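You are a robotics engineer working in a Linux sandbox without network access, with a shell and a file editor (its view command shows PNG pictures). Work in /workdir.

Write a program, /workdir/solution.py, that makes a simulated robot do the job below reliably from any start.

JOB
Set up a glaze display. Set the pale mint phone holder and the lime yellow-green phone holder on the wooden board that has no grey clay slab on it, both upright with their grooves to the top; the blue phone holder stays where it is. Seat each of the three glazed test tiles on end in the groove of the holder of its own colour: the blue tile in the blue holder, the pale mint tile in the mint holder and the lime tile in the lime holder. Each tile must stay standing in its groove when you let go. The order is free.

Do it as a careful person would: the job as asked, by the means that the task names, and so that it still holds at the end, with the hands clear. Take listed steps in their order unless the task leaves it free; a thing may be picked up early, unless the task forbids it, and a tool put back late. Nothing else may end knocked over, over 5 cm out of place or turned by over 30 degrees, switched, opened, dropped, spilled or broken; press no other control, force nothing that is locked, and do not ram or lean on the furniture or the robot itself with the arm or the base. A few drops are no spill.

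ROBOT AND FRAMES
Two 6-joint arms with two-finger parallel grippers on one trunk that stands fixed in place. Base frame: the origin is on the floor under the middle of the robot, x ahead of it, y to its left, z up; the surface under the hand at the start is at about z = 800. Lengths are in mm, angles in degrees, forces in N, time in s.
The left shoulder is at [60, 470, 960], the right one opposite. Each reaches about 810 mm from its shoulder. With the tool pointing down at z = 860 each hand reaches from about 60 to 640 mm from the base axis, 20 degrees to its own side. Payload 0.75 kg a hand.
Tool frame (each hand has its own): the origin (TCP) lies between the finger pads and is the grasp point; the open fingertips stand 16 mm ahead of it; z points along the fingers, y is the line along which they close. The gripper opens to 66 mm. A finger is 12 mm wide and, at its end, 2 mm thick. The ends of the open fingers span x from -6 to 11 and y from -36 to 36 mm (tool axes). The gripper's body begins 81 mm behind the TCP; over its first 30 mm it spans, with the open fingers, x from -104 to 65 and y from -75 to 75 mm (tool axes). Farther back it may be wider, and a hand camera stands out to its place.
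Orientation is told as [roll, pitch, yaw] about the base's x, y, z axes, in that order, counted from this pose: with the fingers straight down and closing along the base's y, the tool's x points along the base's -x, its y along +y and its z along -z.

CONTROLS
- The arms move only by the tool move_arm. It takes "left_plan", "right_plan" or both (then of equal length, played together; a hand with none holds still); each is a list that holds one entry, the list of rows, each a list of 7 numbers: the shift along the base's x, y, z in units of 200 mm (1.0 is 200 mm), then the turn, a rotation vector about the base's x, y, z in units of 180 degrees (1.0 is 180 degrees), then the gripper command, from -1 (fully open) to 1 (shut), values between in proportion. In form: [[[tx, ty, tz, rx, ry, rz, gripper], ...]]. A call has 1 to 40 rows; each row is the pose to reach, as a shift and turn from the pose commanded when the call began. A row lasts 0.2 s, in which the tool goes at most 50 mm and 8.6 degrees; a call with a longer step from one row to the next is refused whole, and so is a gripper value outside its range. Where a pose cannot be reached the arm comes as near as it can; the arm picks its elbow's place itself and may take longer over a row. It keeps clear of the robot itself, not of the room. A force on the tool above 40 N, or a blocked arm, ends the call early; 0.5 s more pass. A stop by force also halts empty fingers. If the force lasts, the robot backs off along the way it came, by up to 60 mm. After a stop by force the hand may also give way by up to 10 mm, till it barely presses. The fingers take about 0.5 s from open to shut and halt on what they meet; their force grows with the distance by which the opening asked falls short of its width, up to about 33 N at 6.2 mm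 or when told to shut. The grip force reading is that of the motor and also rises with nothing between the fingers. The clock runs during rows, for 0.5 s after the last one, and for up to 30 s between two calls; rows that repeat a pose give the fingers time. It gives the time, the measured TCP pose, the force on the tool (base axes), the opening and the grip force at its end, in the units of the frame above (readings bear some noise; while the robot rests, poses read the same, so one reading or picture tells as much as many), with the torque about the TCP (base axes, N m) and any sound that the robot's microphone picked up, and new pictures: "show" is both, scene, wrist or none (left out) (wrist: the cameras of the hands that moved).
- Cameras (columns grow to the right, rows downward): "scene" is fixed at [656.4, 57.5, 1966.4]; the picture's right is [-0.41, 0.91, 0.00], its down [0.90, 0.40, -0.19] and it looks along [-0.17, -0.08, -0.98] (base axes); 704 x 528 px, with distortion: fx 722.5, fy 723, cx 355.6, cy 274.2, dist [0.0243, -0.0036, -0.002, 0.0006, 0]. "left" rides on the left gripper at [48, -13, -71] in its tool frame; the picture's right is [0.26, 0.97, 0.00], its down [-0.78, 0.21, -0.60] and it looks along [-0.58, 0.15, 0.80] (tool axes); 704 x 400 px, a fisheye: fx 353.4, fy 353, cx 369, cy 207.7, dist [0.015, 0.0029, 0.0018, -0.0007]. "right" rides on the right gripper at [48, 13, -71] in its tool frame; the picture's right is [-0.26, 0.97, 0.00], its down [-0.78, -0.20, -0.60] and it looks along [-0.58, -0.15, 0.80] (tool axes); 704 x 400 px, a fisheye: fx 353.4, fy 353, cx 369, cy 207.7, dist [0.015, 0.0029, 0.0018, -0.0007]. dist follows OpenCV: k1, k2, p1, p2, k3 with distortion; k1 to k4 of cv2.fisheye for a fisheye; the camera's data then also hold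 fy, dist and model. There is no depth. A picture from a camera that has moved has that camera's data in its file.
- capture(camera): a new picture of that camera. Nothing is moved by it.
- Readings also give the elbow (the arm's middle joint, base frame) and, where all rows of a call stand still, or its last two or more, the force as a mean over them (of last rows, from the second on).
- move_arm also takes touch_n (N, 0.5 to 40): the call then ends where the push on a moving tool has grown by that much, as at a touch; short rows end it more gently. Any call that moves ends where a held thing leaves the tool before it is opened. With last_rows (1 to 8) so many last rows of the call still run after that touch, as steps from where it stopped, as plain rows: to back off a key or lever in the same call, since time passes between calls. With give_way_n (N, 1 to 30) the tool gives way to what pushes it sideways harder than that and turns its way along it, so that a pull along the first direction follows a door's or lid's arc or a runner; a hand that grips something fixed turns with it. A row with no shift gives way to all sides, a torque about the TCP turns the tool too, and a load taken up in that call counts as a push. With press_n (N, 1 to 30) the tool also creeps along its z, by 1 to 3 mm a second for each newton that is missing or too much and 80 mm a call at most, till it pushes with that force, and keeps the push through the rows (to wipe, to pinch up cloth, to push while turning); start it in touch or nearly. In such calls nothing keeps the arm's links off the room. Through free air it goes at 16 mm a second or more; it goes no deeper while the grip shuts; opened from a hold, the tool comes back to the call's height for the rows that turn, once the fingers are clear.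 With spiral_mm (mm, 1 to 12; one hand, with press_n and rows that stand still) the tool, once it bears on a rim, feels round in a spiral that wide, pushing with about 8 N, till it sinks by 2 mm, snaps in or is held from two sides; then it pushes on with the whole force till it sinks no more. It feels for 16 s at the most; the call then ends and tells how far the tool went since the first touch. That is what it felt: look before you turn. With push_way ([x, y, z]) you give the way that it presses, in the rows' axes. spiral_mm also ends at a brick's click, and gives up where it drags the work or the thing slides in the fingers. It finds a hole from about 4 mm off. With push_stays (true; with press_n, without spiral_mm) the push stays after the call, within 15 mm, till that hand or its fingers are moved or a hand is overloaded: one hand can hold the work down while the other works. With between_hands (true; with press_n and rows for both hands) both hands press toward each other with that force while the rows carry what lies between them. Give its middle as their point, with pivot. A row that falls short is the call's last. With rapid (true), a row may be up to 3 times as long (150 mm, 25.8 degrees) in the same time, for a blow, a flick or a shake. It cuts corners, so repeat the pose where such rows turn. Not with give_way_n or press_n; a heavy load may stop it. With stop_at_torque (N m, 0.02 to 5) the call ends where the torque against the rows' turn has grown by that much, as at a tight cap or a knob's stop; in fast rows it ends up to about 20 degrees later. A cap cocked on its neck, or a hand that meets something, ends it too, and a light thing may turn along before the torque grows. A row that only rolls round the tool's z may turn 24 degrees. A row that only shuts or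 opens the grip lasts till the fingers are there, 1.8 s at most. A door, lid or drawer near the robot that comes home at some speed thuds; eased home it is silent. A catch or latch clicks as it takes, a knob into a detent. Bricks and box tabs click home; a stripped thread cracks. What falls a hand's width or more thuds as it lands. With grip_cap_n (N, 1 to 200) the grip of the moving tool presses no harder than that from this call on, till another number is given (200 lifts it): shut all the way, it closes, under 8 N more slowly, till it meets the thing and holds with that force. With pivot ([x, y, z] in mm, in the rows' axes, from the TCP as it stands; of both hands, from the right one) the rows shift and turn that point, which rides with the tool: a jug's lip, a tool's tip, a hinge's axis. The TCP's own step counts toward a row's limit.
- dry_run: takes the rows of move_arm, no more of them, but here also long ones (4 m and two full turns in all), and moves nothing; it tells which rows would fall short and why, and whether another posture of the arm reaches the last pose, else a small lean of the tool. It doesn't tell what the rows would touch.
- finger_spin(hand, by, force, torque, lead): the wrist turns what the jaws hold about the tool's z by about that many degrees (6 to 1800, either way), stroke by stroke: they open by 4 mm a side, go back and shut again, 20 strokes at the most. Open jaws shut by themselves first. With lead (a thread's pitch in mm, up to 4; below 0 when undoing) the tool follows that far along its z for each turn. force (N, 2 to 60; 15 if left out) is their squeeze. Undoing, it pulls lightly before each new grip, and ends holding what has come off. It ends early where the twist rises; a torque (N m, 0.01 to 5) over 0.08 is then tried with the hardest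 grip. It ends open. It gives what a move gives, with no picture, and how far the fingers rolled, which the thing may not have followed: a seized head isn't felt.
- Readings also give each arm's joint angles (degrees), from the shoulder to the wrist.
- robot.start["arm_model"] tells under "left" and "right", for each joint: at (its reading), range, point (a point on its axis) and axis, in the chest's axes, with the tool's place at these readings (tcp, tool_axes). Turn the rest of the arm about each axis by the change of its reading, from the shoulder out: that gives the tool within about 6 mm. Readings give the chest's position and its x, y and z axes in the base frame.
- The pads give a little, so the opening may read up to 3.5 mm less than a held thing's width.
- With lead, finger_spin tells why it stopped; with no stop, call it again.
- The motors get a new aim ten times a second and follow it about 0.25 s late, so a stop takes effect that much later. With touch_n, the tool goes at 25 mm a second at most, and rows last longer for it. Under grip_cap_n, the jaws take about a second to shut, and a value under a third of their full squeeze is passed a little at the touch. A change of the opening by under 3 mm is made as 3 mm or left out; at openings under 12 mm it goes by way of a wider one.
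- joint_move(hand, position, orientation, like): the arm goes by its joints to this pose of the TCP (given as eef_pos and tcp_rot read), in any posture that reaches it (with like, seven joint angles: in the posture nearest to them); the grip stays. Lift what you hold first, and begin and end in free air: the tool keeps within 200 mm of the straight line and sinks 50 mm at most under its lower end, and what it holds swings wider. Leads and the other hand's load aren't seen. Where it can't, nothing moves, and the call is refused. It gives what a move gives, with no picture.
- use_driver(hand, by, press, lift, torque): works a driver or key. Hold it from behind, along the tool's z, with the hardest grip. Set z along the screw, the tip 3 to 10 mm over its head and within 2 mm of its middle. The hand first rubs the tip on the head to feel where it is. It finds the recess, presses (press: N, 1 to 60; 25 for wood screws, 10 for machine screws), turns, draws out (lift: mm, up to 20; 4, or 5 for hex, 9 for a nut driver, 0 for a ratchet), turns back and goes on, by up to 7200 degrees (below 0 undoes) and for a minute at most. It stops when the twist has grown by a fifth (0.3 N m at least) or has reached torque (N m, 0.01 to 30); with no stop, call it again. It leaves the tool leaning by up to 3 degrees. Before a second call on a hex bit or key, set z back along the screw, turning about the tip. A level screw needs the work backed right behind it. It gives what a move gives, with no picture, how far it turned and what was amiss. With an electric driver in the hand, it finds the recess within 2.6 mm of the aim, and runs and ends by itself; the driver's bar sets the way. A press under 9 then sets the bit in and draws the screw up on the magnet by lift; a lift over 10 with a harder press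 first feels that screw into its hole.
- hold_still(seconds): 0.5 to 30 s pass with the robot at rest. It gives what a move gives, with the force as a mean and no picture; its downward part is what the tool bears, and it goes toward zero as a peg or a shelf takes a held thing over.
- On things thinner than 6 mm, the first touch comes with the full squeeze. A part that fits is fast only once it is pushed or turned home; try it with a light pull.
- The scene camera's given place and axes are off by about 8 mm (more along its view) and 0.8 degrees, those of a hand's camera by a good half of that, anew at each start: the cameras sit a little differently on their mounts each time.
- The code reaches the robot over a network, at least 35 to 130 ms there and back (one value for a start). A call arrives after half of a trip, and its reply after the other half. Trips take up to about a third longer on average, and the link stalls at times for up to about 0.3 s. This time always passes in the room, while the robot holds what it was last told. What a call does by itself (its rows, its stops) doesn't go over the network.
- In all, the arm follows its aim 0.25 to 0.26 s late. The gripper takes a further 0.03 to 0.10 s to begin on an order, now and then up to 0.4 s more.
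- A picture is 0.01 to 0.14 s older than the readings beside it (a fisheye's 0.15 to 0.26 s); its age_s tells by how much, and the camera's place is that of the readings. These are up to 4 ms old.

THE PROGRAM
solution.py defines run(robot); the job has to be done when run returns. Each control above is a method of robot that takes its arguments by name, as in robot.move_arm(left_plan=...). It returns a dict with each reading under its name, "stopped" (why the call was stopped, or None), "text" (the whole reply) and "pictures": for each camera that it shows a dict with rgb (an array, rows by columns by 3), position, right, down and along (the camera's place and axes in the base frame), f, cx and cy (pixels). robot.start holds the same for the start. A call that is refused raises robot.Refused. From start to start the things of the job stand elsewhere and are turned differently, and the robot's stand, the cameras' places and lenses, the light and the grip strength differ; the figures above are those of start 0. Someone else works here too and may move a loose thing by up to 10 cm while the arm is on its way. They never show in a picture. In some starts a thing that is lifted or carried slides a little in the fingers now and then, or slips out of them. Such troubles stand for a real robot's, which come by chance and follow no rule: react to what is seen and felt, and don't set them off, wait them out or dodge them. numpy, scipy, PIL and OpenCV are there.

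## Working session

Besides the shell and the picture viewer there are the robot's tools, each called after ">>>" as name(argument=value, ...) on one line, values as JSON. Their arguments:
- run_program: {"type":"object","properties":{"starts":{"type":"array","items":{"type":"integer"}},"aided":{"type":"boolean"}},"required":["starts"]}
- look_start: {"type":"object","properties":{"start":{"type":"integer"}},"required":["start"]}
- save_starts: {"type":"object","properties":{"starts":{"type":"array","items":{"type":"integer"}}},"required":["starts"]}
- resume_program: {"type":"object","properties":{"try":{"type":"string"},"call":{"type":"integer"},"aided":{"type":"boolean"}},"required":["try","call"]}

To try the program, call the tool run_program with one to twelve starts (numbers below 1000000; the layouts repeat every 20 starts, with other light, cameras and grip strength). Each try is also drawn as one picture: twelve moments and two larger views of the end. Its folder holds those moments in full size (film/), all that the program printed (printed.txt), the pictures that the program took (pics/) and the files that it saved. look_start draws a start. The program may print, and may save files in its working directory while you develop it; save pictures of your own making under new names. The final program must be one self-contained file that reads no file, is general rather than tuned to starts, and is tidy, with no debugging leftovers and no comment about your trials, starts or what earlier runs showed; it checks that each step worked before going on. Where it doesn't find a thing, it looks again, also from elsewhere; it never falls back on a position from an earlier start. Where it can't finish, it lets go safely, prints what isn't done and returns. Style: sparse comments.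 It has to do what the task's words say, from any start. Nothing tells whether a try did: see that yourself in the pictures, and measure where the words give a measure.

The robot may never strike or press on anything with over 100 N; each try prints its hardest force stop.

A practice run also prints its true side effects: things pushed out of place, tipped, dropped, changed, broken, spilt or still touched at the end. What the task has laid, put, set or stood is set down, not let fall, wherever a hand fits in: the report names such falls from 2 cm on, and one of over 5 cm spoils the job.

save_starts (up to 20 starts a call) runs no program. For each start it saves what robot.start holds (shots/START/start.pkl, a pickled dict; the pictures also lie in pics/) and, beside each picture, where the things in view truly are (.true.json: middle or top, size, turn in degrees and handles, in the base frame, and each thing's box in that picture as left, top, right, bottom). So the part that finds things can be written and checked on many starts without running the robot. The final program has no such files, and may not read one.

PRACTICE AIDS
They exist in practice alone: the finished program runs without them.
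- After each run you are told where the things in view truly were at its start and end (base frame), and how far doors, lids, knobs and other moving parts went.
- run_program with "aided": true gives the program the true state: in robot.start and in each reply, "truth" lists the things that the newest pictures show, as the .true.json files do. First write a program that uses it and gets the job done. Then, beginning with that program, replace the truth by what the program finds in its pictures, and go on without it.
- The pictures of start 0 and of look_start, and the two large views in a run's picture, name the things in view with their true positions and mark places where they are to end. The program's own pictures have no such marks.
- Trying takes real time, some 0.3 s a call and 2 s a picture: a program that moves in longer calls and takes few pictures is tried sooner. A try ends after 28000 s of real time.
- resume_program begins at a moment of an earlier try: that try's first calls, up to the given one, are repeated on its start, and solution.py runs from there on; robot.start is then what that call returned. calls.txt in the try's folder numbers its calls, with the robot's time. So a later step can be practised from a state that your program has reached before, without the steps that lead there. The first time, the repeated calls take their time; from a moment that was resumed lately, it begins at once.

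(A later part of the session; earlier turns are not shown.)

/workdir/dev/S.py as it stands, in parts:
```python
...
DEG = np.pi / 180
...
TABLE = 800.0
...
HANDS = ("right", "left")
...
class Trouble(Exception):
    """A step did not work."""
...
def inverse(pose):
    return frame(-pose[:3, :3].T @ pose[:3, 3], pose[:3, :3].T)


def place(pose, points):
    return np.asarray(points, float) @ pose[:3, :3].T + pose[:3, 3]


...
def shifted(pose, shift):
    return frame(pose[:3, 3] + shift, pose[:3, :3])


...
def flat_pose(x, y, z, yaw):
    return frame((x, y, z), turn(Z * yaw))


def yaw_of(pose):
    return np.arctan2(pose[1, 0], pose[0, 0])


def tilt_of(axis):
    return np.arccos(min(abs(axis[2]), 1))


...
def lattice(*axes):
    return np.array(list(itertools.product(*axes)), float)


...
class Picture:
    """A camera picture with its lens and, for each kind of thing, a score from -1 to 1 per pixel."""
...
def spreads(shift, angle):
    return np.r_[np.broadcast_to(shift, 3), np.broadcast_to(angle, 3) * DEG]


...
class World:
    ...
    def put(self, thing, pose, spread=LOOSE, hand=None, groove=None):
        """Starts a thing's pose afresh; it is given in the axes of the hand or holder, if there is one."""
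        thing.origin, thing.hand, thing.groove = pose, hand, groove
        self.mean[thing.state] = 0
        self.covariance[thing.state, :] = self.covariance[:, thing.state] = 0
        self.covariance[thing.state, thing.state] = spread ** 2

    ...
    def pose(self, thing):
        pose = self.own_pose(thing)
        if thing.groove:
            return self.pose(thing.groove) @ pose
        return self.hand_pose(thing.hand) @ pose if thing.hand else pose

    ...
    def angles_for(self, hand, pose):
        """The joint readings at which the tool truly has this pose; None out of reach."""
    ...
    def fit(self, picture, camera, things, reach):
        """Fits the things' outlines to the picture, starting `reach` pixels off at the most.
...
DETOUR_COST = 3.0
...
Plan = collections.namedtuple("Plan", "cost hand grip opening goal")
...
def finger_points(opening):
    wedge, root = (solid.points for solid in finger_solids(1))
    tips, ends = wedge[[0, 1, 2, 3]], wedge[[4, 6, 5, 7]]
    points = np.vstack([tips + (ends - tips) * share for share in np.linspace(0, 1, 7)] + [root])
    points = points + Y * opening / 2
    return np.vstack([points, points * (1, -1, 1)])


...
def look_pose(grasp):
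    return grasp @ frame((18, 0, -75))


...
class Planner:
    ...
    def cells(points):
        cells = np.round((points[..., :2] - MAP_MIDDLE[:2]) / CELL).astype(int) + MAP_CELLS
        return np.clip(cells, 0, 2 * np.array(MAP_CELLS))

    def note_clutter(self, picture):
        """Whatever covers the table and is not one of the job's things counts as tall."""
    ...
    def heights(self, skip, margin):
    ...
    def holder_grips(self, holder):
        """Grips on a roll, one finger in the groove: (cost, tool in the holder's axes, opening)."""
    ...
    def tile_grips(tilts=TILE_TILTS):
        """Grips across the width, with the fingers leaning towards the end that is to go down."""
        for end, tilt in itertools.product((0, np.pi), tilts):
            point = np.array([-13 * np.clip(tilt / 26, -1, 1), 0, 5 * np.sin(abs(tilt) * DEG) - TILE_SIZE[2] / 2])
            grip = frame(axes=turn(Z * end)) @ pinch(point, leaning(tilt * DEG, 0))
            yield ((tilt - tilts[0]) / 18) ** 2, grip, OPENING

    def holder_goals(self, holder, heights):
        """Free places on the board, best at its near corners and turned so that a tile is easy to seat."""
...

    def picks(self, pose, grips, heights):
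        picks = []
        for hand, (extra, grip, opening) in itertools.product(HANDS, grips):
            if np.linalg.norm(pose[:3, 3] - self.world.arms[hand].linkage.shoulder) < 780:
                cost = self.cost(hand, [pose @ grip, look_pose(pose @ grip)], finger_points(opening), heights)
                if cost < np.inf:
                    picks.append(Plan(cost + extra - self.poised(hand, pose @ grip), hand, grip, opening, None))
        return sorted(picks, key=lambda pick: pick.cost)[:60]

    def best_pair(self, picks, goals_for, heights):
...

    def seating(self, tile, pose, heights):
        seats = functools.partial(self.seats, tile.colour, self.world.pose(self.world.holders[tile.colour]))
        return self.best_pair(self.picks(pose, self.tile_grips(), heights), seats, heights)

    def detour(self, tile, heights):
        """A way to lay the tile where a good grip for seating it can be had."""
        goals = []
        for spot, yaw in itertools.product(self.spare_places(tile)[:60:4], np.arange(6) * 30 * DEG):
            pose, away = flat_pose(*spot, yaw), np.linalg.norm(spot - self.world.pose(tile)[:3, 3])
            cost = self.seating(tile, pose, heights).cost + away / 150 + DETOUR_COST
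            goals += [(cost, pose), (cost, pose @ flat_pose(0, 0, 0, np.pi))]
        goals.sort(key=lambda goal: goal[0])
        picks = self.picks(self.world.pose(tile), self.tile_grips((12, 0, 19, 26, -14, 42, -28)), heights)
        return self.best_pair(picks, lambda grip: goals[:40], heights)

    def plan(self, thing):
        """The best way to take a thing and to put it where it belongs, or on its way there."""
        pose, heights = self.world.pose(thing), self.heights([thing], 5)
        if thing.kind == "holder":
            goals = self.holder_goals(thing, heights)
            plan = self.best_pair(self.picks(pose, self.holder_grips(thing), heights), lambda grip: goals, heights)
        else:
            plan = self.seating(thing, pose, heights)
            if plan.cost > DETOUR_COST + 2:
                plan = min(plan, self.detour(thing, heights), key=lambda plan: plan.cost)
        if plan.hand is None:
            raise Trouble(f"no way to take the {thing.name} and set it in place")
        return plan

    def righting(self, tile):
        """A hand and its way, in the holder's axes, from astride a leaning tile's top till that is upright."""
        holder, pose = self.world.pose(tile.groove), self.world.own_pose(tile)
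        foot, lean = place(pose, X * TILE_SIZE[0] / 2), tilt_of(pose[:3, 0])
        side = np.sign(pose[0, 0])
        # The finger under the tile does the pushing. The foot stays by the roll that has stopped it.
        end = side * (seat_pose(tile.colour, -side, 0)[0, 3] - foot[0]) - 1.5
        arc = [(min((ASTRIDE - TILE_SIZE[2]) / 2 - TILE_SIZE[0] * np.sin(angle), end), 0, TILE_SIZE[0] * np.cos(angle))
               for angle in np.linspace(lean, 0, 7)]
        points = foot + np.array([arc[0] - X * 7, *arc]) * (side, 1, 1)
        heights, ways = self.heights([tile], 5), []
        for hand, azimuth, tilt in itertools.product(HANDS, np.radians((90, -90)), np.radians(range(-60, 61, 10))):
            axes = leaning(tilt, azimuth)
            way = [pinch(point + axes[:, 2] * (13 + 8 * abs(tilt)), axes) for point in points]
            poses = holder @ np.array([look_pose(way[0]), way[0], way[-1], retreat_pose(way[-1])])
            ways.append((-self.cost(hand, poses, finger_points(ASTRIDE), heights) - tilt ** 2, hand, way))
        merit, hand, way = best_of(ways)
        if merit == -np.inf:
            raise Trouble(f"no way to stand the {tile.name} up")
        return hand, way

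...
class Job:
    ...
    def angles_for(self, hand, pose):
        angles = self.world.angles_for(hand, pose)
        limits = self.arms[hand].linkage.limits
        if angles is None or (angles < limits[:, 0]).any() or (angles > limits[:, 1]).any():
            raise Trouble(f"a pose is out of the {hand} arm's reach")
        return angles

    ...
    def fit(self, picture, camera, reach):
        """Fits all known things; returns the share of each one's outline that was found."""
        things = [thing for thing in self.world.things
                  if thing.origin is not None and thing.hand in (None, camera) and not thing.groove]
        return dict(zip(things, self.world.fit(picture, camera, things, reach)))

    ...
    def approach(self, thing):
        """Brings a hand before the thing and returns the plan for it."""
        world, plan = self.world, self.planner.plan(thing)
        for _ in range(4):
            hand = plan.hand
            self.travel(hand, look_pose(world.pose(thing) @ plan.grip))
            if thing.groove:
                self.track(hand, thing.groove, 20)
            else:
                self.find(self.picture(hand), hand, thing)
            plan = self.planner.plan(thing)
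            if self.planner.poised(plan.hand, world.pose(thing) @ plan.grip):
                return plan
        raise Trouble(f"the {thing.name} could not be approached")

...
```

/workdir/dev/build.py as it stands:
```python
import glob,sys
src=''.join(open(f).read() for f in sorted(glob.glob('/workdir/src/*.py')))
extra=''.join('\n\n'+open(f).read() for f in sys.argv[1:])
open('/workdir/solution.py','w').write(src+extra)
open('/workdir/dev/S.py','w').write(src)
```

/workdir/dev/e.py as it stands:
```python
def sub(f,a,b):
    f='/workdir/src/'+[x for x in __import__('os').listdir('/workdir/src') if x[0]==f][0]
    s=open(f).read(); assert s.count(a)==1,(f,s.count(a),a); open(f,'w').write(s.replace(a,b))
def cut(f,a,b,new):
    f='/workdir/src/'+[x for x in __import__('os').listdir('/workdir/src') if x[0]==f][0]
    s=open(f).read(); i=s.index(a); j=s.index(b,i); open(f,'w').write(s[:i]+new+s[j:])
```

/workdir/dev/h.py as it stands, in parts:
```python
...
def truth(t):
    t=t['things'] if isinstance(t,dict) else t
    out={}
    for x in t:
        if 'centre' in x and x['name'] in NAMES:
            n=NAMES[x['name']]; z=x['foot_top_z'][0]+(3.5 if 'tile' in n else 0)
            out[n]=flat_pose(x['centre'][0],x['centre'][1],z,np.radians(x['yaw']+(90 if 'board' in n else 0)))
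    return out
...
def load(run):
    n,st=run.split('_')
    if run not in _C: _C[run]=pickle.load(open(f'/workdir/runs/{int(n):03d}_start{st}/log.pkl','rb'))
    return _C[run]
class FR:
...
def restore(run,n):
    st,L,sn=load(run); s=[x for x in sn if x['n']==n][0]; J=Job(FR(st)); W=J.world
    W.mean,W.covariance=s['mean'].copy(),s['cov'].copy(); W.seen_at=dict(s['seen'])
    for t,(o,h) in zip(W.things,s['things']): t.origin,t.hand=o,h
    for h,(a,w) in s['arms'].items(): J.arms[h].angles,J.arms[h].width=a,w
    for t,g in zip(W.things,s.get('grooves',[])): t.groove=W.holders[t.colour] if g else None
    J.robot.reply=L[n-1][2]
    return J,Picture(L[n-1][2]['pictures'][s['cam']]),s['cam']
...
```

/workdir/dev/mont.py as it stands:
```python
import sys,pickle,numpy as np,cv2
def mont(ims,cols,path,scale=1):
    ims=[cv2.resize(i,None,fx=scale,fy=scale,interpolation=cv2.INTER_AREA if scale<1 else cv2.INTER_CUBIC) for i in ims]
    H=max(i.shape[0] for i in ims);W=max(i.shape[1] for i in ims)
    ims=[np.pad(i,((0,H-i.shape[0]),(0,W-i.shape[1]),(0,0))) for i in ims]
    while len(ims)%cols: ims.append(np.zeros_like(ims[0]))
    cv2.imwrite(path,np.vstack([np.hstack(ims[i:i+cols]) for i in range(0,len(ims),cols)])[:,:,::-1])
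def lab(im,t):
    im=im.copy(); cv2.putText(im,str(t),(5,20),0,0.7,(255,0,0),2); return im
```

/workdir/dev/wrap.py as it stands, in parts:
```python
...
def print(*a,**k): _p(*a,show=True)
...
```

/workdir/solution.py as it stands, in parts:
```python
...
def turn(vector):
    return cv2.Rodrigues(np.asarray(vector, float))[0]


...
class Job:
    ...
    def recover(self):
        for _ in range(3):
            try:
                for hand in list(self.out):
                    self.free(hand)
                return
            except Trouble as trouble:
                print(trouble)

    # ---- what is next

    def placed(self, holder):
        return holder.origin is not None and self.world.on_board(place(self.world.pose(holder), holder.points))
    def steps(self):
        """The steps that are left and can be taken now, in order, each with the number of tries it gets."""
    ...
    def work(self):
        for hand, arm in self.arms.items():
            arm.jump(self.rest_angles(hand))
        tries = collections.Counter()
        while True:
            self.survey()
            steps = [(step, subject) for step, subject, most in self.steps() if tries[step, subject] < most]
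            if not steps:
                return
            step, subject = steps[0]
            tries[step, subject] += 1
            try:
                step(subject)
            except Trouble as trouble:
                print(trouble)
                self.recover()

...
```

View /workdir/view/a.png

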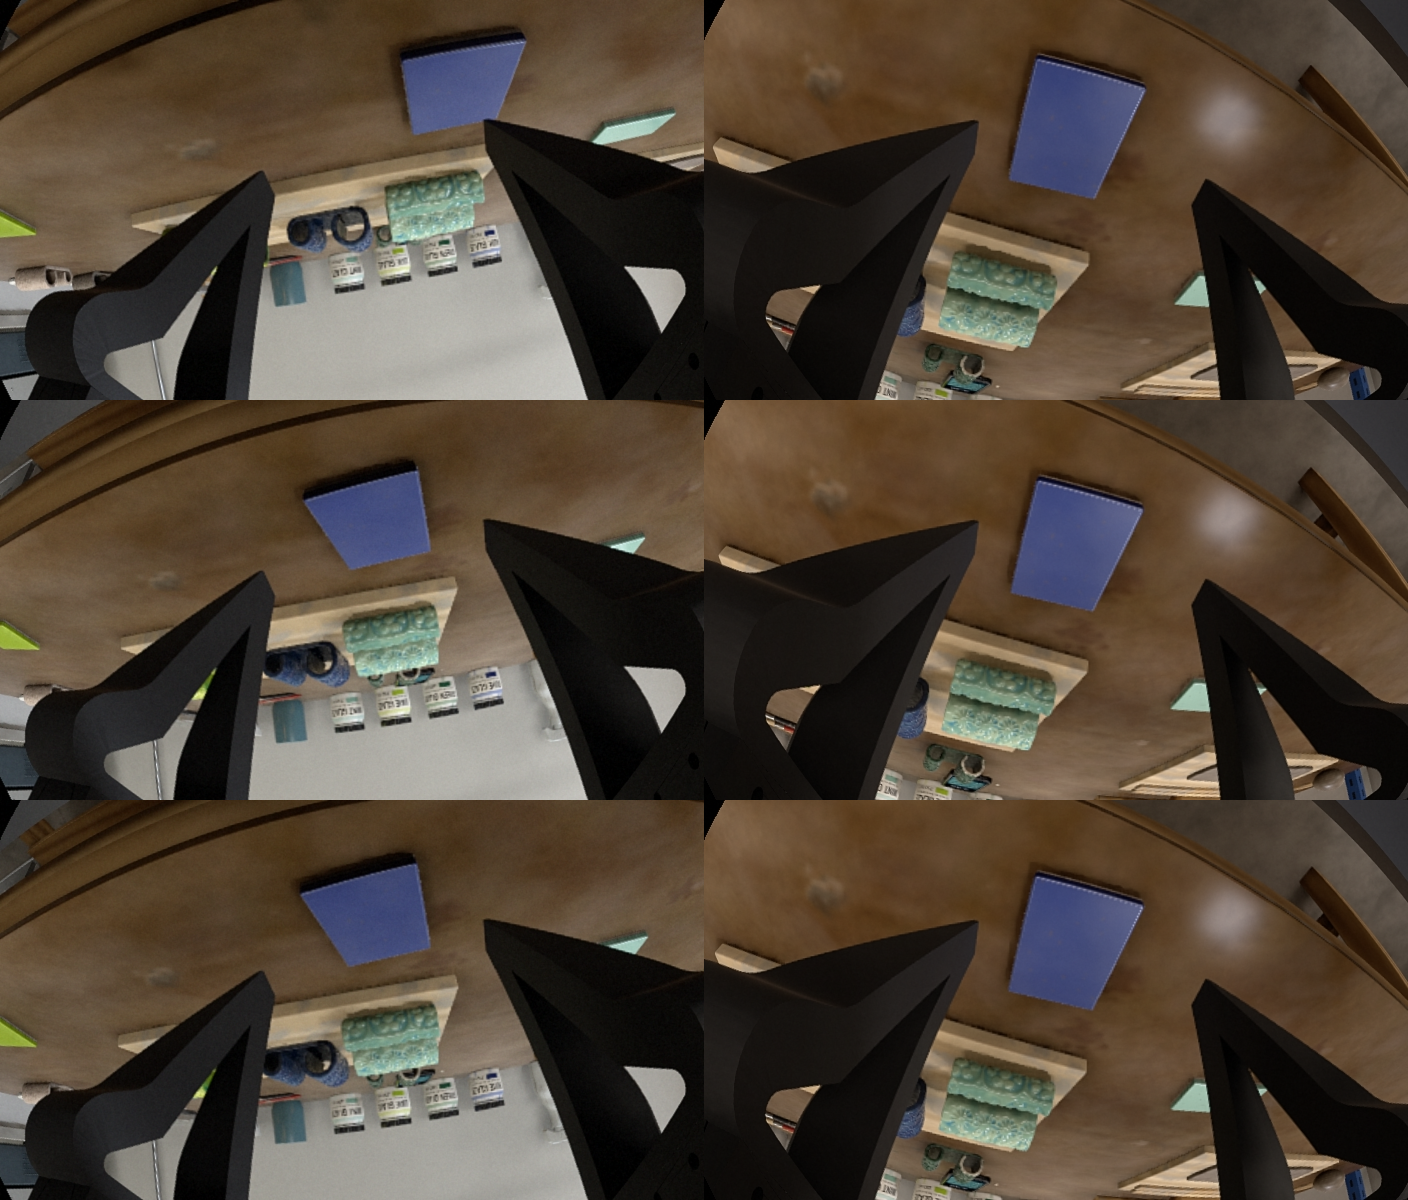

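```bash
cd /workdir && cat > dev/t20.py <<'EOF'
from h import *
st,L,sn=load('31_116')
print([(s['n'],s['cam']) for s in sn])
for n in [s['n'] for s in sn if 66<=s['n']<=76]:
    J,pic,cam=restore('31_116',n); W=J.world; P=J.planner
    s=[x for x in sn if x['n']==n][0]
    P.clutter=np.unpackbits(s['clutter'])[:P.clutter.size].reshape(P.clutter.shape); P.covered=P.clutter.copy()
    t=W.tiles['blue']
    if t.hand: continue
    z=W.pose(t)[2,3]
    for dx,dy in ((0,0),(-3,3),(3,-3),(6,0),(-6,0),(0,6)):
        W.put(t,flat_pose(297+dx,98+dy,z,np.radians(7)))
        hs=P.heights([t],5)
        a=P.seating(t,W.pose(t),hs); b=P.detour(t,hs)
        print(n,cam,dx,dy,'direct',a.hand,round(a.cost,2),'detour',b.hand,round(b.cost,2),None if b.goal is None else b.goal[:2,3], 'elbow', None if a.hand is None else np.degrees(W.angles_for(a.hand,W.pose(t)@a.grip)).round())
EOF
cd dev && python t20.py
```

```text
[(3, 'scene'), (7, 'right'), (12, 'scene'), (16, 'left'), (21, 'scene'), (23, 'left'), (25, 'left'), (27, 'left'), (30, 'left'), (33, 'left'), (42, 'left'), (45, 'scene'), (48, 'right'), (50, 'right'), (52, 'right'), (55, 'right'), (58, 'right'), (66, 'right'), (69, 'scene'), (72, 'right'), (74, 'right'), (78, 'right'), (81, 'right'), (84, 'right'), (86, 'right'), (88, 'right'), (91, 'right')]
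66 right 0 0 direct None inf detour left 5.66 [306.88  80.  ] elbow None
66 right -3 3 direct None inf detour left 5.73 [306.88 120.  ] elbow None
66 right 3 -3 direct right 3.13 detour left 5.63 [306.88  80.  ] elbow [ 78.  55.  55. -35.  63.  89.]
66 right 6 0 direct right 3.27 detour left 5.64 [306.88  80.  ] elbow [ 78.  56.  53. -35.  64.  88.]
66 right -6 0 direct None inf detour left 5.68 [306.88  80.  ] elbow None
66 right 0 6 direct None inf detour left 5.7 [306.88 120.  ] elbow None
69 scene 0 0 direct None inf detour left 5.65 [307.06  80.  ] elbow None
69 scene -3 3 direct None inf detour left 5.73 [307.06 120.  ] elbow None
69 scene 3 -3 direct right 3.11 detour left 5.63 [307.06  80.  ] elbow [ 78.  55.  55. -35.  63.  89.]
69 scene 6 0 direct right 3.24 detour left 5.64 [307.06  80.  ] elbow [ 78.  56.  53. -35.  64.  88.]
69 scene -6 0 direct None inf detour left 5.67 [307.06  80.  ] elbow None
69 scene 0 6 direct None inf detour left 5.7 [307.06 120.  ] elbow None
72 right 0 0 direct None inf detour left 5.64 [306.99  80.  ] elbow None
72 right -3 3 direct None inf detour left 5.72 [306.99 120.  ] elbow None
72 right 3 -3 direct right 3.11 detour left 5.62 [306.99  80.  ] elbow [ 78.  55.  55. -35.  63.  89.]
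72 right 6 0 direct right 3.24 detour left 5.63 [306.99  80.  ] elbow [ 78.  56.  53. -35.  64.  88.]
72 right -6 0 direct None inf detour left 5.67 [306.99  80.  ] elbow None
72 right 0 6 direct None inf detour left 5.69 [306.99 120.  ] elbow None
74 right 0 0 direct None inf detour left 5.66 [307.7  80. ] elbow None
74 right -3 3 direct None inf detour left 5.74 [307.7 120. ] elbow None
74 right 3 -3 direct right 3.17 detour left 5.63 [307.7  80. ] elbow [ 78.  55.  54. -35.  64.  88.]
74 right 6 0 direct right 3.32 detour left 5.65 [307.7  80. ] elbow [ 77.  56.  52. -35.  64.  87.]
74 right -6 0 direct None inf detour left 5.68 [307.7  80. ] elbow None
74 right 0 6 direct None inf detour left 5.71 [307.7 120. ] elbow None
```

```bash
cd /workdir/dev && cat e.py && python - <<'EOF'
from e import *
sub('e','''    def picks(self, pose, grips, heights):
        picks = []
        for hand, (extra, grip, opening) in itertools.product(HANDS, grips):
            if np.linalg.norm(pose[:3, 3] - self.world.arms[hand].linkage.shoulder) < 780:
                cost = self.cost(hand, [pose @ grip, look_pose(pose @ grip)], finger_points(opening), heights)
                if cost < np.inf:
                    picks.append(Plan(cost + extra - self.poised(hand, pose @ grip), hand, grip, opening, None))
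''','''    def picks(self, pose, grips, heights, stay):
        picks = []
        for hand, (extra, grip, opening) in itertools.product(HANDS, grips):
            poised = self.poised(hand, pose @ grip)
            if poised or not stay and np.linalg.norm(pose[:3, 3] - self.world.arms[hand].linkage.shoulder) < 780:
                cost = self.cost(hand, [pose @ grip, look_pose(pose @ grip)], finger_points(opening), heights)
                if cost < np.inf:
                    picks.append(Plan(cost + extra - poised, hand, grip, opening, None))
''')
sub('e','''    def seating(self, tile, pose, heights):''','''    def seating(self, tile, pose, heights, stay=False):''')
sub('e','''self.picks(pose, self.tile_grips(), heights), seats''','''self.picks(pose, self.tile_grips(), heights, stay), seats''')
sub('e','''    def detour(self, tile, heights):''','''    def detour(self, tile, heights, stay):''')
sub('e','''self.tile_grips((12, 0, 19, 26, -14, 42, -28)), heights)''','''self.tile_grips((12, 0, 19, 26, -14, 42, -28)), heights, stay)''')
cut('e','''    def plan(self, thing):''','''    def righting''','''    def plan(self, thing, stay=False):
        """The best way to take a thing and to put it where it belongs, or on its way there.

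        With stay, a grip that a hand already stands before is kept if it will do at all.
        """
        pose, heights = self.world.pose(thing), self.heights([thing], 5)
        if thing.kind == "holder":
            goals, picks = self.holder_goals(thing, heights), self.picks(pose, self.holder_grips(thing), heights, stay)
            plan = self.best_pair(picks, lambda grip: goals, heights)
        else:
            plan = self.seating(thing, pose, heights, stay)
            if plan.cost > DETOUR_COST + 2:
                plan = min(plan, self.detour(thing, heights, stay), key=lambda plan: plan.cost)
        if plan.hand is None and not stay:
            raise Trouble(f"no way to take the {thing.name} and set it in place")
        return plan if plan.hand else self.plan(thing)

''')
sub('f','''        for _ in range(4):
            hand = plan.hand''','''        for looks in range(4):
            hand = plan.hand''')
sub('f','''            plan = self.planner.plan(thing)
            if self.planner.poised''','''            plan = self.planner.plan(thing, looks > 0)
            if self.planner.poised''')
EOF
cd .. && python dev/build.py && diff dev/solution_v5.py solution.py; awk 'length>120' solution.py
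cat > dev/t21.py <<'EOF'
from h import *
st,L,sn=load('31_116')
J,pic,cam=restore('31_116',69); W=J.world; P=J.planner
s=[x for x in sn if x['n']==69][0]
P.clutter=np.unpackbits(s['clutter'])[:P.clutter.size].reshape(P.clutter.shape); P.covered=P.clutter.copy()
t=W.tiles['blue']; z=W.pose(t)[2,3]
rest={h:a.angles for h,a in J.arms.items()}
est={'left':(300,95),'right':(297,98)}
def travel(hand,pose,margin=25):
    for h in rest: J.arms[h].angles=rest[h]
    J.arms[hand].angles=W.angles_for(hand,pose); print('travel',hand)
def find(pic,hand,thing): W.put(t,flat_pose(*est[hand],z,np.radians(7)))
J.travel,J.find,J.picture=travel,find,lambda h:None
for first in est:
    for h in rest: J.arms[h].angles=rest[h]
    find(None,first,t)
    try: p=J.approach(t); print('->',p.hand,p.cost,p.goal[:3,3])
    except Trouble as e: print(e)
EOF
cd dev && python t21.py; cp ../dev/solution_v5.py /tmp/old.py; ls -la S.py
```

```text
def sub(f,a,b):
    f='/workdir/src/'+[x for x in __import__('os').listdir('/workdir/src') if x[0]==f][0]
    s=open(f).read(); assert s.count(a)==1,(f,s.count(a),a); open(f,'w').write(s.replace(a,b))
def cut(f,a,b,new):
    f='/workdir/src/'+[x for x in __import__('os').listdir('/workdir/src') if x[0]==f][0]
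    s=open(f).read(); i=s.index(a); j=s.index(b,i); open(f,'w').write(s[:i]+new+s[j:])
1030c1030
<     def picks(self, pose, grips, heights):
---
>     def picks(self, pose, grips, heights, stay):
1033c1033,1034
<             if np.linalg.norm(pose[:3, 3] - self.world.arms[hand].linkage.shoulder) < 780:
---
>             poised = self.poised(hand, pose @ grip)
>             if poised or not stay and np.linalg.norm(pose[:3, 3] - self.world.arms[hand].linkage.shoulder) < 780:
1036c1037
<                     picks.append(Plan(cost + extra - self.poised(hand, pose @ grip), hand, grip, opening, None))
---
>                     picks.append(Plan(cost + extra - poised, hand, grip, opening, None))
1050c1051
<     def seating(self, tile, pose, heights):
---
>     def seating(self, tile, pose, heights, stay=False):
1052c1053
<         return self.best_pair(self.picks(pose, self.tile_grips(), heights), seats, heights)
---
>         return self.best_pair(self.picks(pose, self.tile_grips(), heights, stay), seats, heights)
1054c1055
<     def detour(self, tile, heights):
---
>     def detour(self, tile, heights, stay):
1062c1063
<         picks = self.picks(self.world.pose(tile), self.tile_grips((12, 0, 19, 26, -14, 42, -28)), heights)
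---
>         picks = self.picks(self.world.pose(tile), self.tile_grips((12, 0, 19, 26, -14, 42, -28)), heights, stay)
1065,1066c1066,1070
<     def plan(self, thing):
<         """The best way to take a thing and to put it where it belongs, or on its way there."""
---
>     def plan(self, thing, stay=False):
>         """The best way to take a thing and to put it where it belongs, or on its way there.
> 
>         With stay, a grip that a hand already stands before is kept if it will do at all.
>         """
1069,1070c1073,1074
<             goals = self.holder_goals(thing, heights)
<             plan = self.best_pair(self.picks(pose, self.holder_grips(thing), heights), lambda grip: goals, heights)
---
>             goals, picks = self.holder_goals(thing, heights), self.picks(pose, self.holder_grips(thing), heights, stay)
>             plan = self.best_pair(picks, lambda grip: goals, heights)
1072c1076
<             plan = self.seating(thing, pose, heights)
---
>             plan = self.seating(thing, pose, heights, stay)
1074,1075c1078,1079
<                 plan = min(plan, self.detour(thing, heights), key=lambda plan: plan.cost)
<         if plan.hand is None:
---
>                 plan = min(plan, self.detour(thing, heights, stay), key=lambda plan: plan.cost)
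>         if plan.hand is None and not stay:
1077c1081
<         return plan
---
>         return plan if plan.hand else self.plan(thing)
1373c1377
<         for _ in range(4):
---
>         for looks in range(4):
1380c1384
<             plan = self.planner.plan(thing)
---
>             plan = self.planner.plan(thing, looks > 0)
travel right
travel left
-> left 4.62515011225668 [307.06  80.   803.5 ]
travel left
travel right
-> right 7.164303186298675 [307.06  80.   803.5 ]
-rw-r--r-- 1 agent agent 81725 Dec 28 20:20 S.py
```

```bash
cd /workdir/dev && cat t8.py | head -50; ls; ls ../shots | tr '\n' ' '; nproc
```

```text
from h import *
for s in (map(int,sys.argv[1:]) if sys.argv[1:] else range(20)):
    st=pickle.load(open(f'shots/{s}/start.pkl','rb')); J=Job(FR(st)); W=J.world; T=truth(json.load(open(f'shots/{s}/pics/000_scene.true.json')))
    for t in W.things: W.put(t,T[t.name],spreads((1,1,.1),(.1,.1,1)))
    pic=Picture(st['pictures']['scene']); J.fit(pic,'scene',25); J.planner.note_clutter(pic); J.planner.clutter[:int(580/2.5)]=0
    out=[]; t0=time.time()
    for h in []:
        try:
            _,p=J.planner.view(W.pose(W.board)[:3,3]-X*15,205,[h]); out.append('v%.0f'%(W.angles_for(h,p)[2]/DEG))
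        except Trouble: out.append('NOVIEW')
    for t in [W.holders['mint'],W.holders['lime'],*W.tiles.values()]:
        for k in range(3):
            try:
                p=J.planner.plan(t); g=W.pose(t)@p.grip
                e=[W.angles_for(p.hand,x)[2]/DEG for x in (g,p.goal@p.grip)]
                out.append(f"{p.hand[0]} {p.cost:.1f} t{np.degrees(np.arccos(-g[2,2])):.0f} e{min(e):.0f}"+(f" {yaw_of(p.goal)/DEG:.0f}" if t.kind=='holder' else '')); W.put(t,p.goal)
                if t.kind=='holder': break
                if tilt_of(p.goal[:3,2])>.5:
                    H=W.holders[t.colour]; seat=inverse(W.pose(H))@p.goal; side=np.sign(seat[0,2])
                    W.put(t,seat_pose(t.colour,side,(29 if side>0 else 42)*DEG),groove=H)
                    try: out[-1]+=' re%.1f'%J.planner.plan(t).cost
                    except Trouble: out[-1]+=' reNONE'
                    W.put(t,seat,groove=H)
                    V=J.planner.side_views(p.goal,[p.hand]+[x for x in HANDS if x!=p.hand])
                    az=lambda h,v:np.degrees(np.arctan(np.divide(*(inverse(p.goal)@v@W.mounts[h])[1:3,3])))
                    out[-1]+=' j'+','.join(f"{h[0]}{'L' if v[2,0]<0 else 'H'}{az(h,v):.0f}" for h,v in V)+('' if side>0 else ' SMALL')
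                    break
                out[-1]+=' DETOUR'
            except Trouble as e: out.append('NONE'); break
    print(s,T["wood board"][:2,3],round(time.time()-t0,1),' | '.join(out).replace('.]',']').replace('. ',' '))
S.py
S_old.py
acc.pkl
build.py
c1.py
c2.py
c3.py
c4.py
cap.py
col.py
dyn.py
e.py
e1.py
e2.py
e3.py
ends.py
fing.pkl
fing.py
fit1.py
gt.py
h.py
held.pkl
k1.py
k2.py
k3.py
k4.py
k5.py
k6.py
k7.py
lib.py
list.py
m1.py
m2.py
m3.py
mont.py
ov.py
q1.py
q2.py
q3.py
q4.py
q5.py
q6.py
q7.py
rel.py
solution_v5.py
t1.py
t10.py
t10b.py
t2.py
t20.py
t21.py
t3.py
t4.py
t5.py
t6.py
t7.py
t8.py
t9.py
top.py
top2.py
u1.py
u2.py
u3.py
u4.py
v1.py
v2.py
w.py
wrap.py
x1.py
0 1 10 11 12 13 14 15 16 17 18 19 2 3 4 40 41 42 43 44 45 46 47 48 49 5 50 51 52 53 54 55 56 57 58 59 6 7 8 9 2
```

```bash
cd /workdir && cat > dev/t22.py <<'EOF'
from h import *
rng=np.random.default_rng(int(sys.argv[1]))
bad=0; tot=0; costs=[]
t00=time.time()
while time.time()-t00<float(sys.argv[2]):
    s=int(rng.integers(20))
    st=pickle.load(open(f'shots/{s}/start.pkl','rb')); J=Job(FR(st)); W=J.world; T=truth(json.load(open(f'shots/{s}/pics/000_scene.true.json')))
    for t in W.things: W.put(t,T[t.name],spreads((1,1,.1),(.1,.1,1)))
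    pic=Picture(st['pictures']['scene']); J.fit(pic,'scene',25); J.planner.note_clutter(pic); J.planner.clutter[:int(580/2.5)]=0
    P=J.planner
    order=[W.holders['mint'],W.holders['lime'],*W.tiles.values()]
    for t in order:
        for _ in range(200):
            a=rng.uniform(0,2*np.pi); d=rng.uniform(30,100)
            p=shifted(W.pose(t),np.array([d*np.cos(a),d*np.sin(a),0]))@flat_pose(0,0,0,rng.normal()*.2)
            pts=place(p,lattice(np.linspace(-40,40,9),np.linspace(-36,36,9)*(1 if t.kind=='holder' else .75),[0]))
            c=tuple(P.cells(pts).T)
            if (P.heights([t],0)[c]==TABLE).all() and not P.clutter[c].any() and pts[:,0].min()>W.pose(W.board)[0,3]-290: break
        else: p=W.pose(t)
        W.put(t,p); tot+=1; out=[]
        for k in range(4):
            try: pl=P.plan(t)
            except Trouble: out.append('NONE'); break
            out.append(f'{pl.hand[0]}{pl.cost:.1f}'); W.put(t,pl.goal)
            if t.kind=='holder': break
            if tilt_of(pl.goal[:3,2])>.5:
                H=W.holders[t.colour]; W.put(t,inverse(W.pose(H))@pl.goal,groove=H); break
        if out[-1]=='NONE' or len(out)>2 or float(out[0][1:])>9: print(s,t.name,p[:2,3].round(),round(yaw_of(p)/DEG),'board',T['wood board'][:2,3],out,flush=True)
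        bad+=out[-1]=='NONE'
        if out[-1]=='NONE' and t.kind=='holder': break
print('bad',bad,'of',tot)
EOF
(OMP_NUM_THREADS=1 python dev/t22.py 1 400 > /tmp/a1.txt 2>&1 &) ; OMP_NUM_THREADS=1 python dev/t22.py 2 400 > /tmp/a2.txt 2>&1; sleep 15; cat /tmp/a1.txt /tmp/a2.txt
```

```text
12 mint holder [660. 169.] 12 board [550. -50.] ['l9.4']
5 blue tile [316.  80.] -45 board [550.  50.] ['l10.6', 'l6.3']
12 mint holder [671. 153.] -3 board [550. -50.] ['l11.4']
9 mint holder [712. 289.] 36 board [500.   0.] ['l9.4']
11 mint holder [720. 293.] 9 board [500.   0.] ['l11.1']
8 blue tile [351. -56.] 98 board [500. -50.] ['NONE']
10 mint holder [716. 249.] -131 board [500. -50.] ['l9.5']
10 mint holder [726. 183.] -131 board [500. -50.] ['l10.0']
9 mint holder [711. 290.] 33 board [500.   0.] ['l9.5']
19 mint tile [401.  60.] -88 board [550.   0.] ['NONE']
9 mint holder [716. 221.] 6 board [500.   0.] ['l10.7']
18 blue tile [355. -55.] 87 board [500.   0.] ['NONE']
19 mint tile [408.  22.] -94 board [550.   0.] ['NONE']
5 blue tile [314.  36.] -71 board [550.  50.] ['l10.4', 'l6.3']
bad 4 of 730
0 mint holder [711. 175.] -60 board [500. -50.] ['l9.3']
12 lime tile [ 418. -222.] -46 board [550. -50.] ['NONE']
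5 blue tile [367.  72.] -56 board [550.  50.] ['l10.5', 'l6.3']
11 blue tile [ 267. -268.] -129 board [500.   0.] ['NONE']
12 mint holder [694. 177.] 7 board [550. -50.] ['l12.9']
19 mint tile [404.  91.] -98 board [550.   0.] ['NONE']
12 mint holder [674. 170.] 9 board [550. -50.] ['l10.3']
18 mint holder [705. 218.] 118 board [500.   0.] ['l9.6']
11 mint holder [724. 223.] 29 board [500.   0.] ['l10.1']
5 blue tile [334.  39.] -46 board [550.  50.] ['l10.3', 'l6.3']
5 blue tile [351.  66.] -47 board [550.  50.] ['l10.4', 'l6.3']
10 mint holder [729. 188.] -112 board [500. -50.] ['l14.6']
11 mint holder [730. 268.] 27 board [500.   0.] ['l9.7']
10 mint holder [731. 184.] -119 board [500. -50.] ['l17.5']
0 mint holder [684. 136.] -41 board [500. -50.] ['NONE']
4 blue tile [400.  15.] 89 board [550.   0.] ['NONE']
bad 5 of 781
```

```bash
cd /workdir && python dev/build.py && grep -n "^TILE_SIZE\|^OPENING\|^BOARD_SIZE" solution.py && grep -n "def plan" -A 20 solution.py && cat > dev/t23.py <<'EOF'
from h import *
cases=[(8,'blue tile',351,-56,98),(19,'mint tile',401,60,-88),(18,'blue tile',355,-55,87),(19,'mint tile',408,22,-94),(12,'lime tile',418,-222,-46),(11,'blue tile',267,-268,-129),(19,'mint tile',404,91,-98),(0,'mint holder',684,136,-41),(4,'blue tile',400,15,89)]
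for s,name,x,y,yaw in cases:
    st=pickle.load(open(f'shots/{s}/start.pkl','rb')); J=Job(FR(st)); W=J.world; T=truth(json.load(open(f'shots/{s}/pics/000_scene.true.json')))
    for t in W.things: W.put(t,T[t.name],spreads((1,1,.1),(.1,.1,1)))
    pic=Picture(st['pictures']['scene']); J.fit(pic,'scene',25); J.planner.note_clutter(pic); J.planner.clutter[:int(580/2.5)]=0
    P=J.planner; t=[t for t in W.things if t.name==name][0]
    if t.kind=='tile':
        for c in('mint','lime'): W.put(W.holders[c],P.plan(W.holders[c]).goal)
    W.put(t,flat_pose(x,y,W.pose(t)[2,3],yaw*DEG))
    oh=P.heights; out=[]
    for m in (5,2.5,0):
        P.heights=lambda skip,margin:oh(skip,m if margin==5 else margin)
        try: p=P.plan(t); out.append(f'{m}:{p.hand[0]}{p.cost:.1f}')
        except Trouble: out.append(f'{m}:NONE')
    print(s,name,x,y,yaw,out,[ (o.name,W.pose(o)[:2,3].round()) for o in W.things if o is not t and np.linalg.norm(W.pose(o)[:2,3]-(x,y))<110])
EOF
python dev/t23.py
```

```text
20:BOARD_SIZE = (220.0, 300.0, 12.0)
21:TILE_SIZE = (75.0, 50.0, 7.0)
23:OPENING = 66.0
1066:    def plan(self, thing, stay=False):
1067-        """The best way to take a thing and to put it where it belongs, or on its way there.
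1068-
1069-        With stay, a grip that a hand already stands before is kept if it will do at all.
1070-        """
1071-        pose, heights = self.world.pose(thing), self.heights([thing], 5)
1072-        if thing.kind == "holder":
1073-            goals, picks = self.holder_goals(thing, heights), self.picks(pose, self.holder_grips(thing), heights, stay)
1074-            plan = self.best_pair(picks, lambda grip: goals, heights)
1075-        else:
1076-            plan = self.seating(thing, pose, heights, stay)
1077-            if plan.cost > DETOUR_COST + 2:
1078-                plan = min(plan, self.detour(thing, heights, stay), key=lambda plan: plan.cost)
1079-        if plan.hand is None and not stay:
1080-            raise Trouble(f"no way to take the {thing.name} and set it in place")
1081-        return plan if plan.hand else self.plan(thing)
1082-
1083-    def righting(self, tile):
1084-        """A hand and its way, in the holder's axes, from astride a leaning tile's top till that is upright."""
1085-        holder, pose = self.world.pose(tile.groove), self.world.own_pose(tile)
1086-        foot, lean = place(pose, X * TILE_SIZE[0] / 2), tilt_of(pose[:3, 0])
8 blue tile 351 -56 98 ['5:NONE', '2.5:l11.0', '0:l5.8'] []
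19 mint tile 401 60 -88 ['5:NONE', '2.5:NONE', '0:NONE'] [('mint holder', array([493.,  97.])), ('blue tile', array([313.,  22.]))]
18 blue tile 355 -55 87 ['5:NONE', '2.5:NONE', '0:NONE'] [('lime holder', array([444., -96.]))]
19 mint tile 408 22 -94 ['5:NONE', '2.5:NONE', '0:NONE'] [('blue tile', array([313.,  22.]))]
12 lime tile 418 -222 -46 ['5:NONE', '2.5:r0.9', '0:r0.7'] [('lime holder', array([ 494., -146.]))]
11 blue tile 267 -268 -129 ['5:NONE', '2.5:NONE', '0:NONE'] [('lime tile', array([ 319., -316.]))]
19 mint tile 404 91 -98 ['5:NONE', '2.5:NONE', '0:NONE'] [('mint holder', array([493.,  97.]))]
0 mint holder 684 136 -41 ['5:NONE', '2.5:NONE', '0:NONE'] []
4 blue tile 400 15 89 ['5:NONE', '2.5:NONE', '0:r4.3'] []
```

```bash
cd /workdir/dev && python - <<'EOF'
from e import *
cut('e','''    def plan(self, thing, stay=False):''','''    def righting''','''    def best_plan(self, thing, heights, stay):
        pose = self.world.pose(thing)
        if thing.kind == "holder":
            goals, picks = self.holder_goals(thing, heights), self.picks(pose, self.holder_grips(thing), heights, stay)
            return self.best_pair(picks, lambda grip: goals, heights)
        plan = self.seating(thing, pose, heights, stay)
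        if plan.cost > DETOUR_COST + 2:
            return min(plan, self.detour(thing, heights, stay), key=lambda plan: plan.cost)
        return plan

    def plan(self, thing, settled=False):
        """The best way to take a thing and to put it where it belongs, or on its way there.

        Once settled, a grip that a hand already stands before is kept if it will do at all.
        """
        for margin, stay in itertools.product((5, 0), (True, False) if settled else (False,)):
            plan = self.best_plan(thing, self.heights([thing], margin), stay)
            if plan.hand:
                return plan
        raise Trouble(f"no way to take the {thing.name} and set it in place")

''')
sub('f','''            plan = self.planner.plan(thing, looks > 0)''','''            plan = self.planner.plan(thing, settled=looks > 0)''')
sub('f','''        tries = collections.Counter()
''','''        tries, failures = collections.Counter(), collections.Counter()
''')
sub('f','''            step, subject = steps[0]
''','''            # A step that keeps failing waits till the others have had their turn.
            step, subject = min(steps, key=lambda each: failures[each] // 4)
''')
sub('f','''            except Trouble as trouble:
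                print(trouble)
                self.recover()

    def report''','''            except Trouble as trouble:
                print(trouble)
                failures[step, subject] += 1
                self.recover()

    def report''')
EOF
cd .. && python dev/build.py && awk 'length>120' solution.py; wc -l solution.py; cd dev && python t21.py && cd .. && python dev/t8.py 0 5 10 16 | cut -c1-250
```

```text
1633 solution.py
travel right
travel left
-> left 4.62515011225668 [307.06  80.   803.5 ]
travel left
travel right
-> right 7.164303186298675 [307.06  80.   803.5 ]
0 [500. -50.] 3.0 l 4.7 t29 e60 -180 | r 2.5 t14 e81 -180 | r 1.1 t42 e74 re2.8 jrL-45,rH5 | r 4.1 t12 e105 DETOUR | r 0.6 t34 e104 re0.4 jrL-34,rL45,rL5 | l 0.7 t34 e90 re0.8 jlL35,rH-33,lH5
5 [550.  50.] 3.1 l 5.7 t14 e75 180 | r 5.7 t28 e58 -90 | l 10.2 t12 e73 DETOUR | l 6.3 t42 e57 re14.6 jlL45,lH-5 SMALL | r 0.8 t34 e81 re1.4 jrL45,rH-5,rH-33 | l 0.7 t34 e106 re0.6 jlL35,lH-23,lH5
10 [500. -50.] 1.0 l 6.9 t20 e42 180 | r 2.9 t14 e81 180 | r 1.9 t34 e78 re2.8 jrL-45,rH5 | r 1.3 t34 e113 re0.4 jrL34,rL-45,rL-5 | l 1.2 t42 e86 re0.8 jlL-35,rH33,lH-5
16 [500.   0.] 2.4 l 3.3 t8 e61 180 | r 3.3 t14 e73 180 | r 1.9 t42 e63 re7.8 jrL-45,rH5 | r 0.7 t34 e102 re0.5 jrL-35,rL33,rH-5 | l 0.8 t34 e103 re0.5 jlL35,lL-33,lH5
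```

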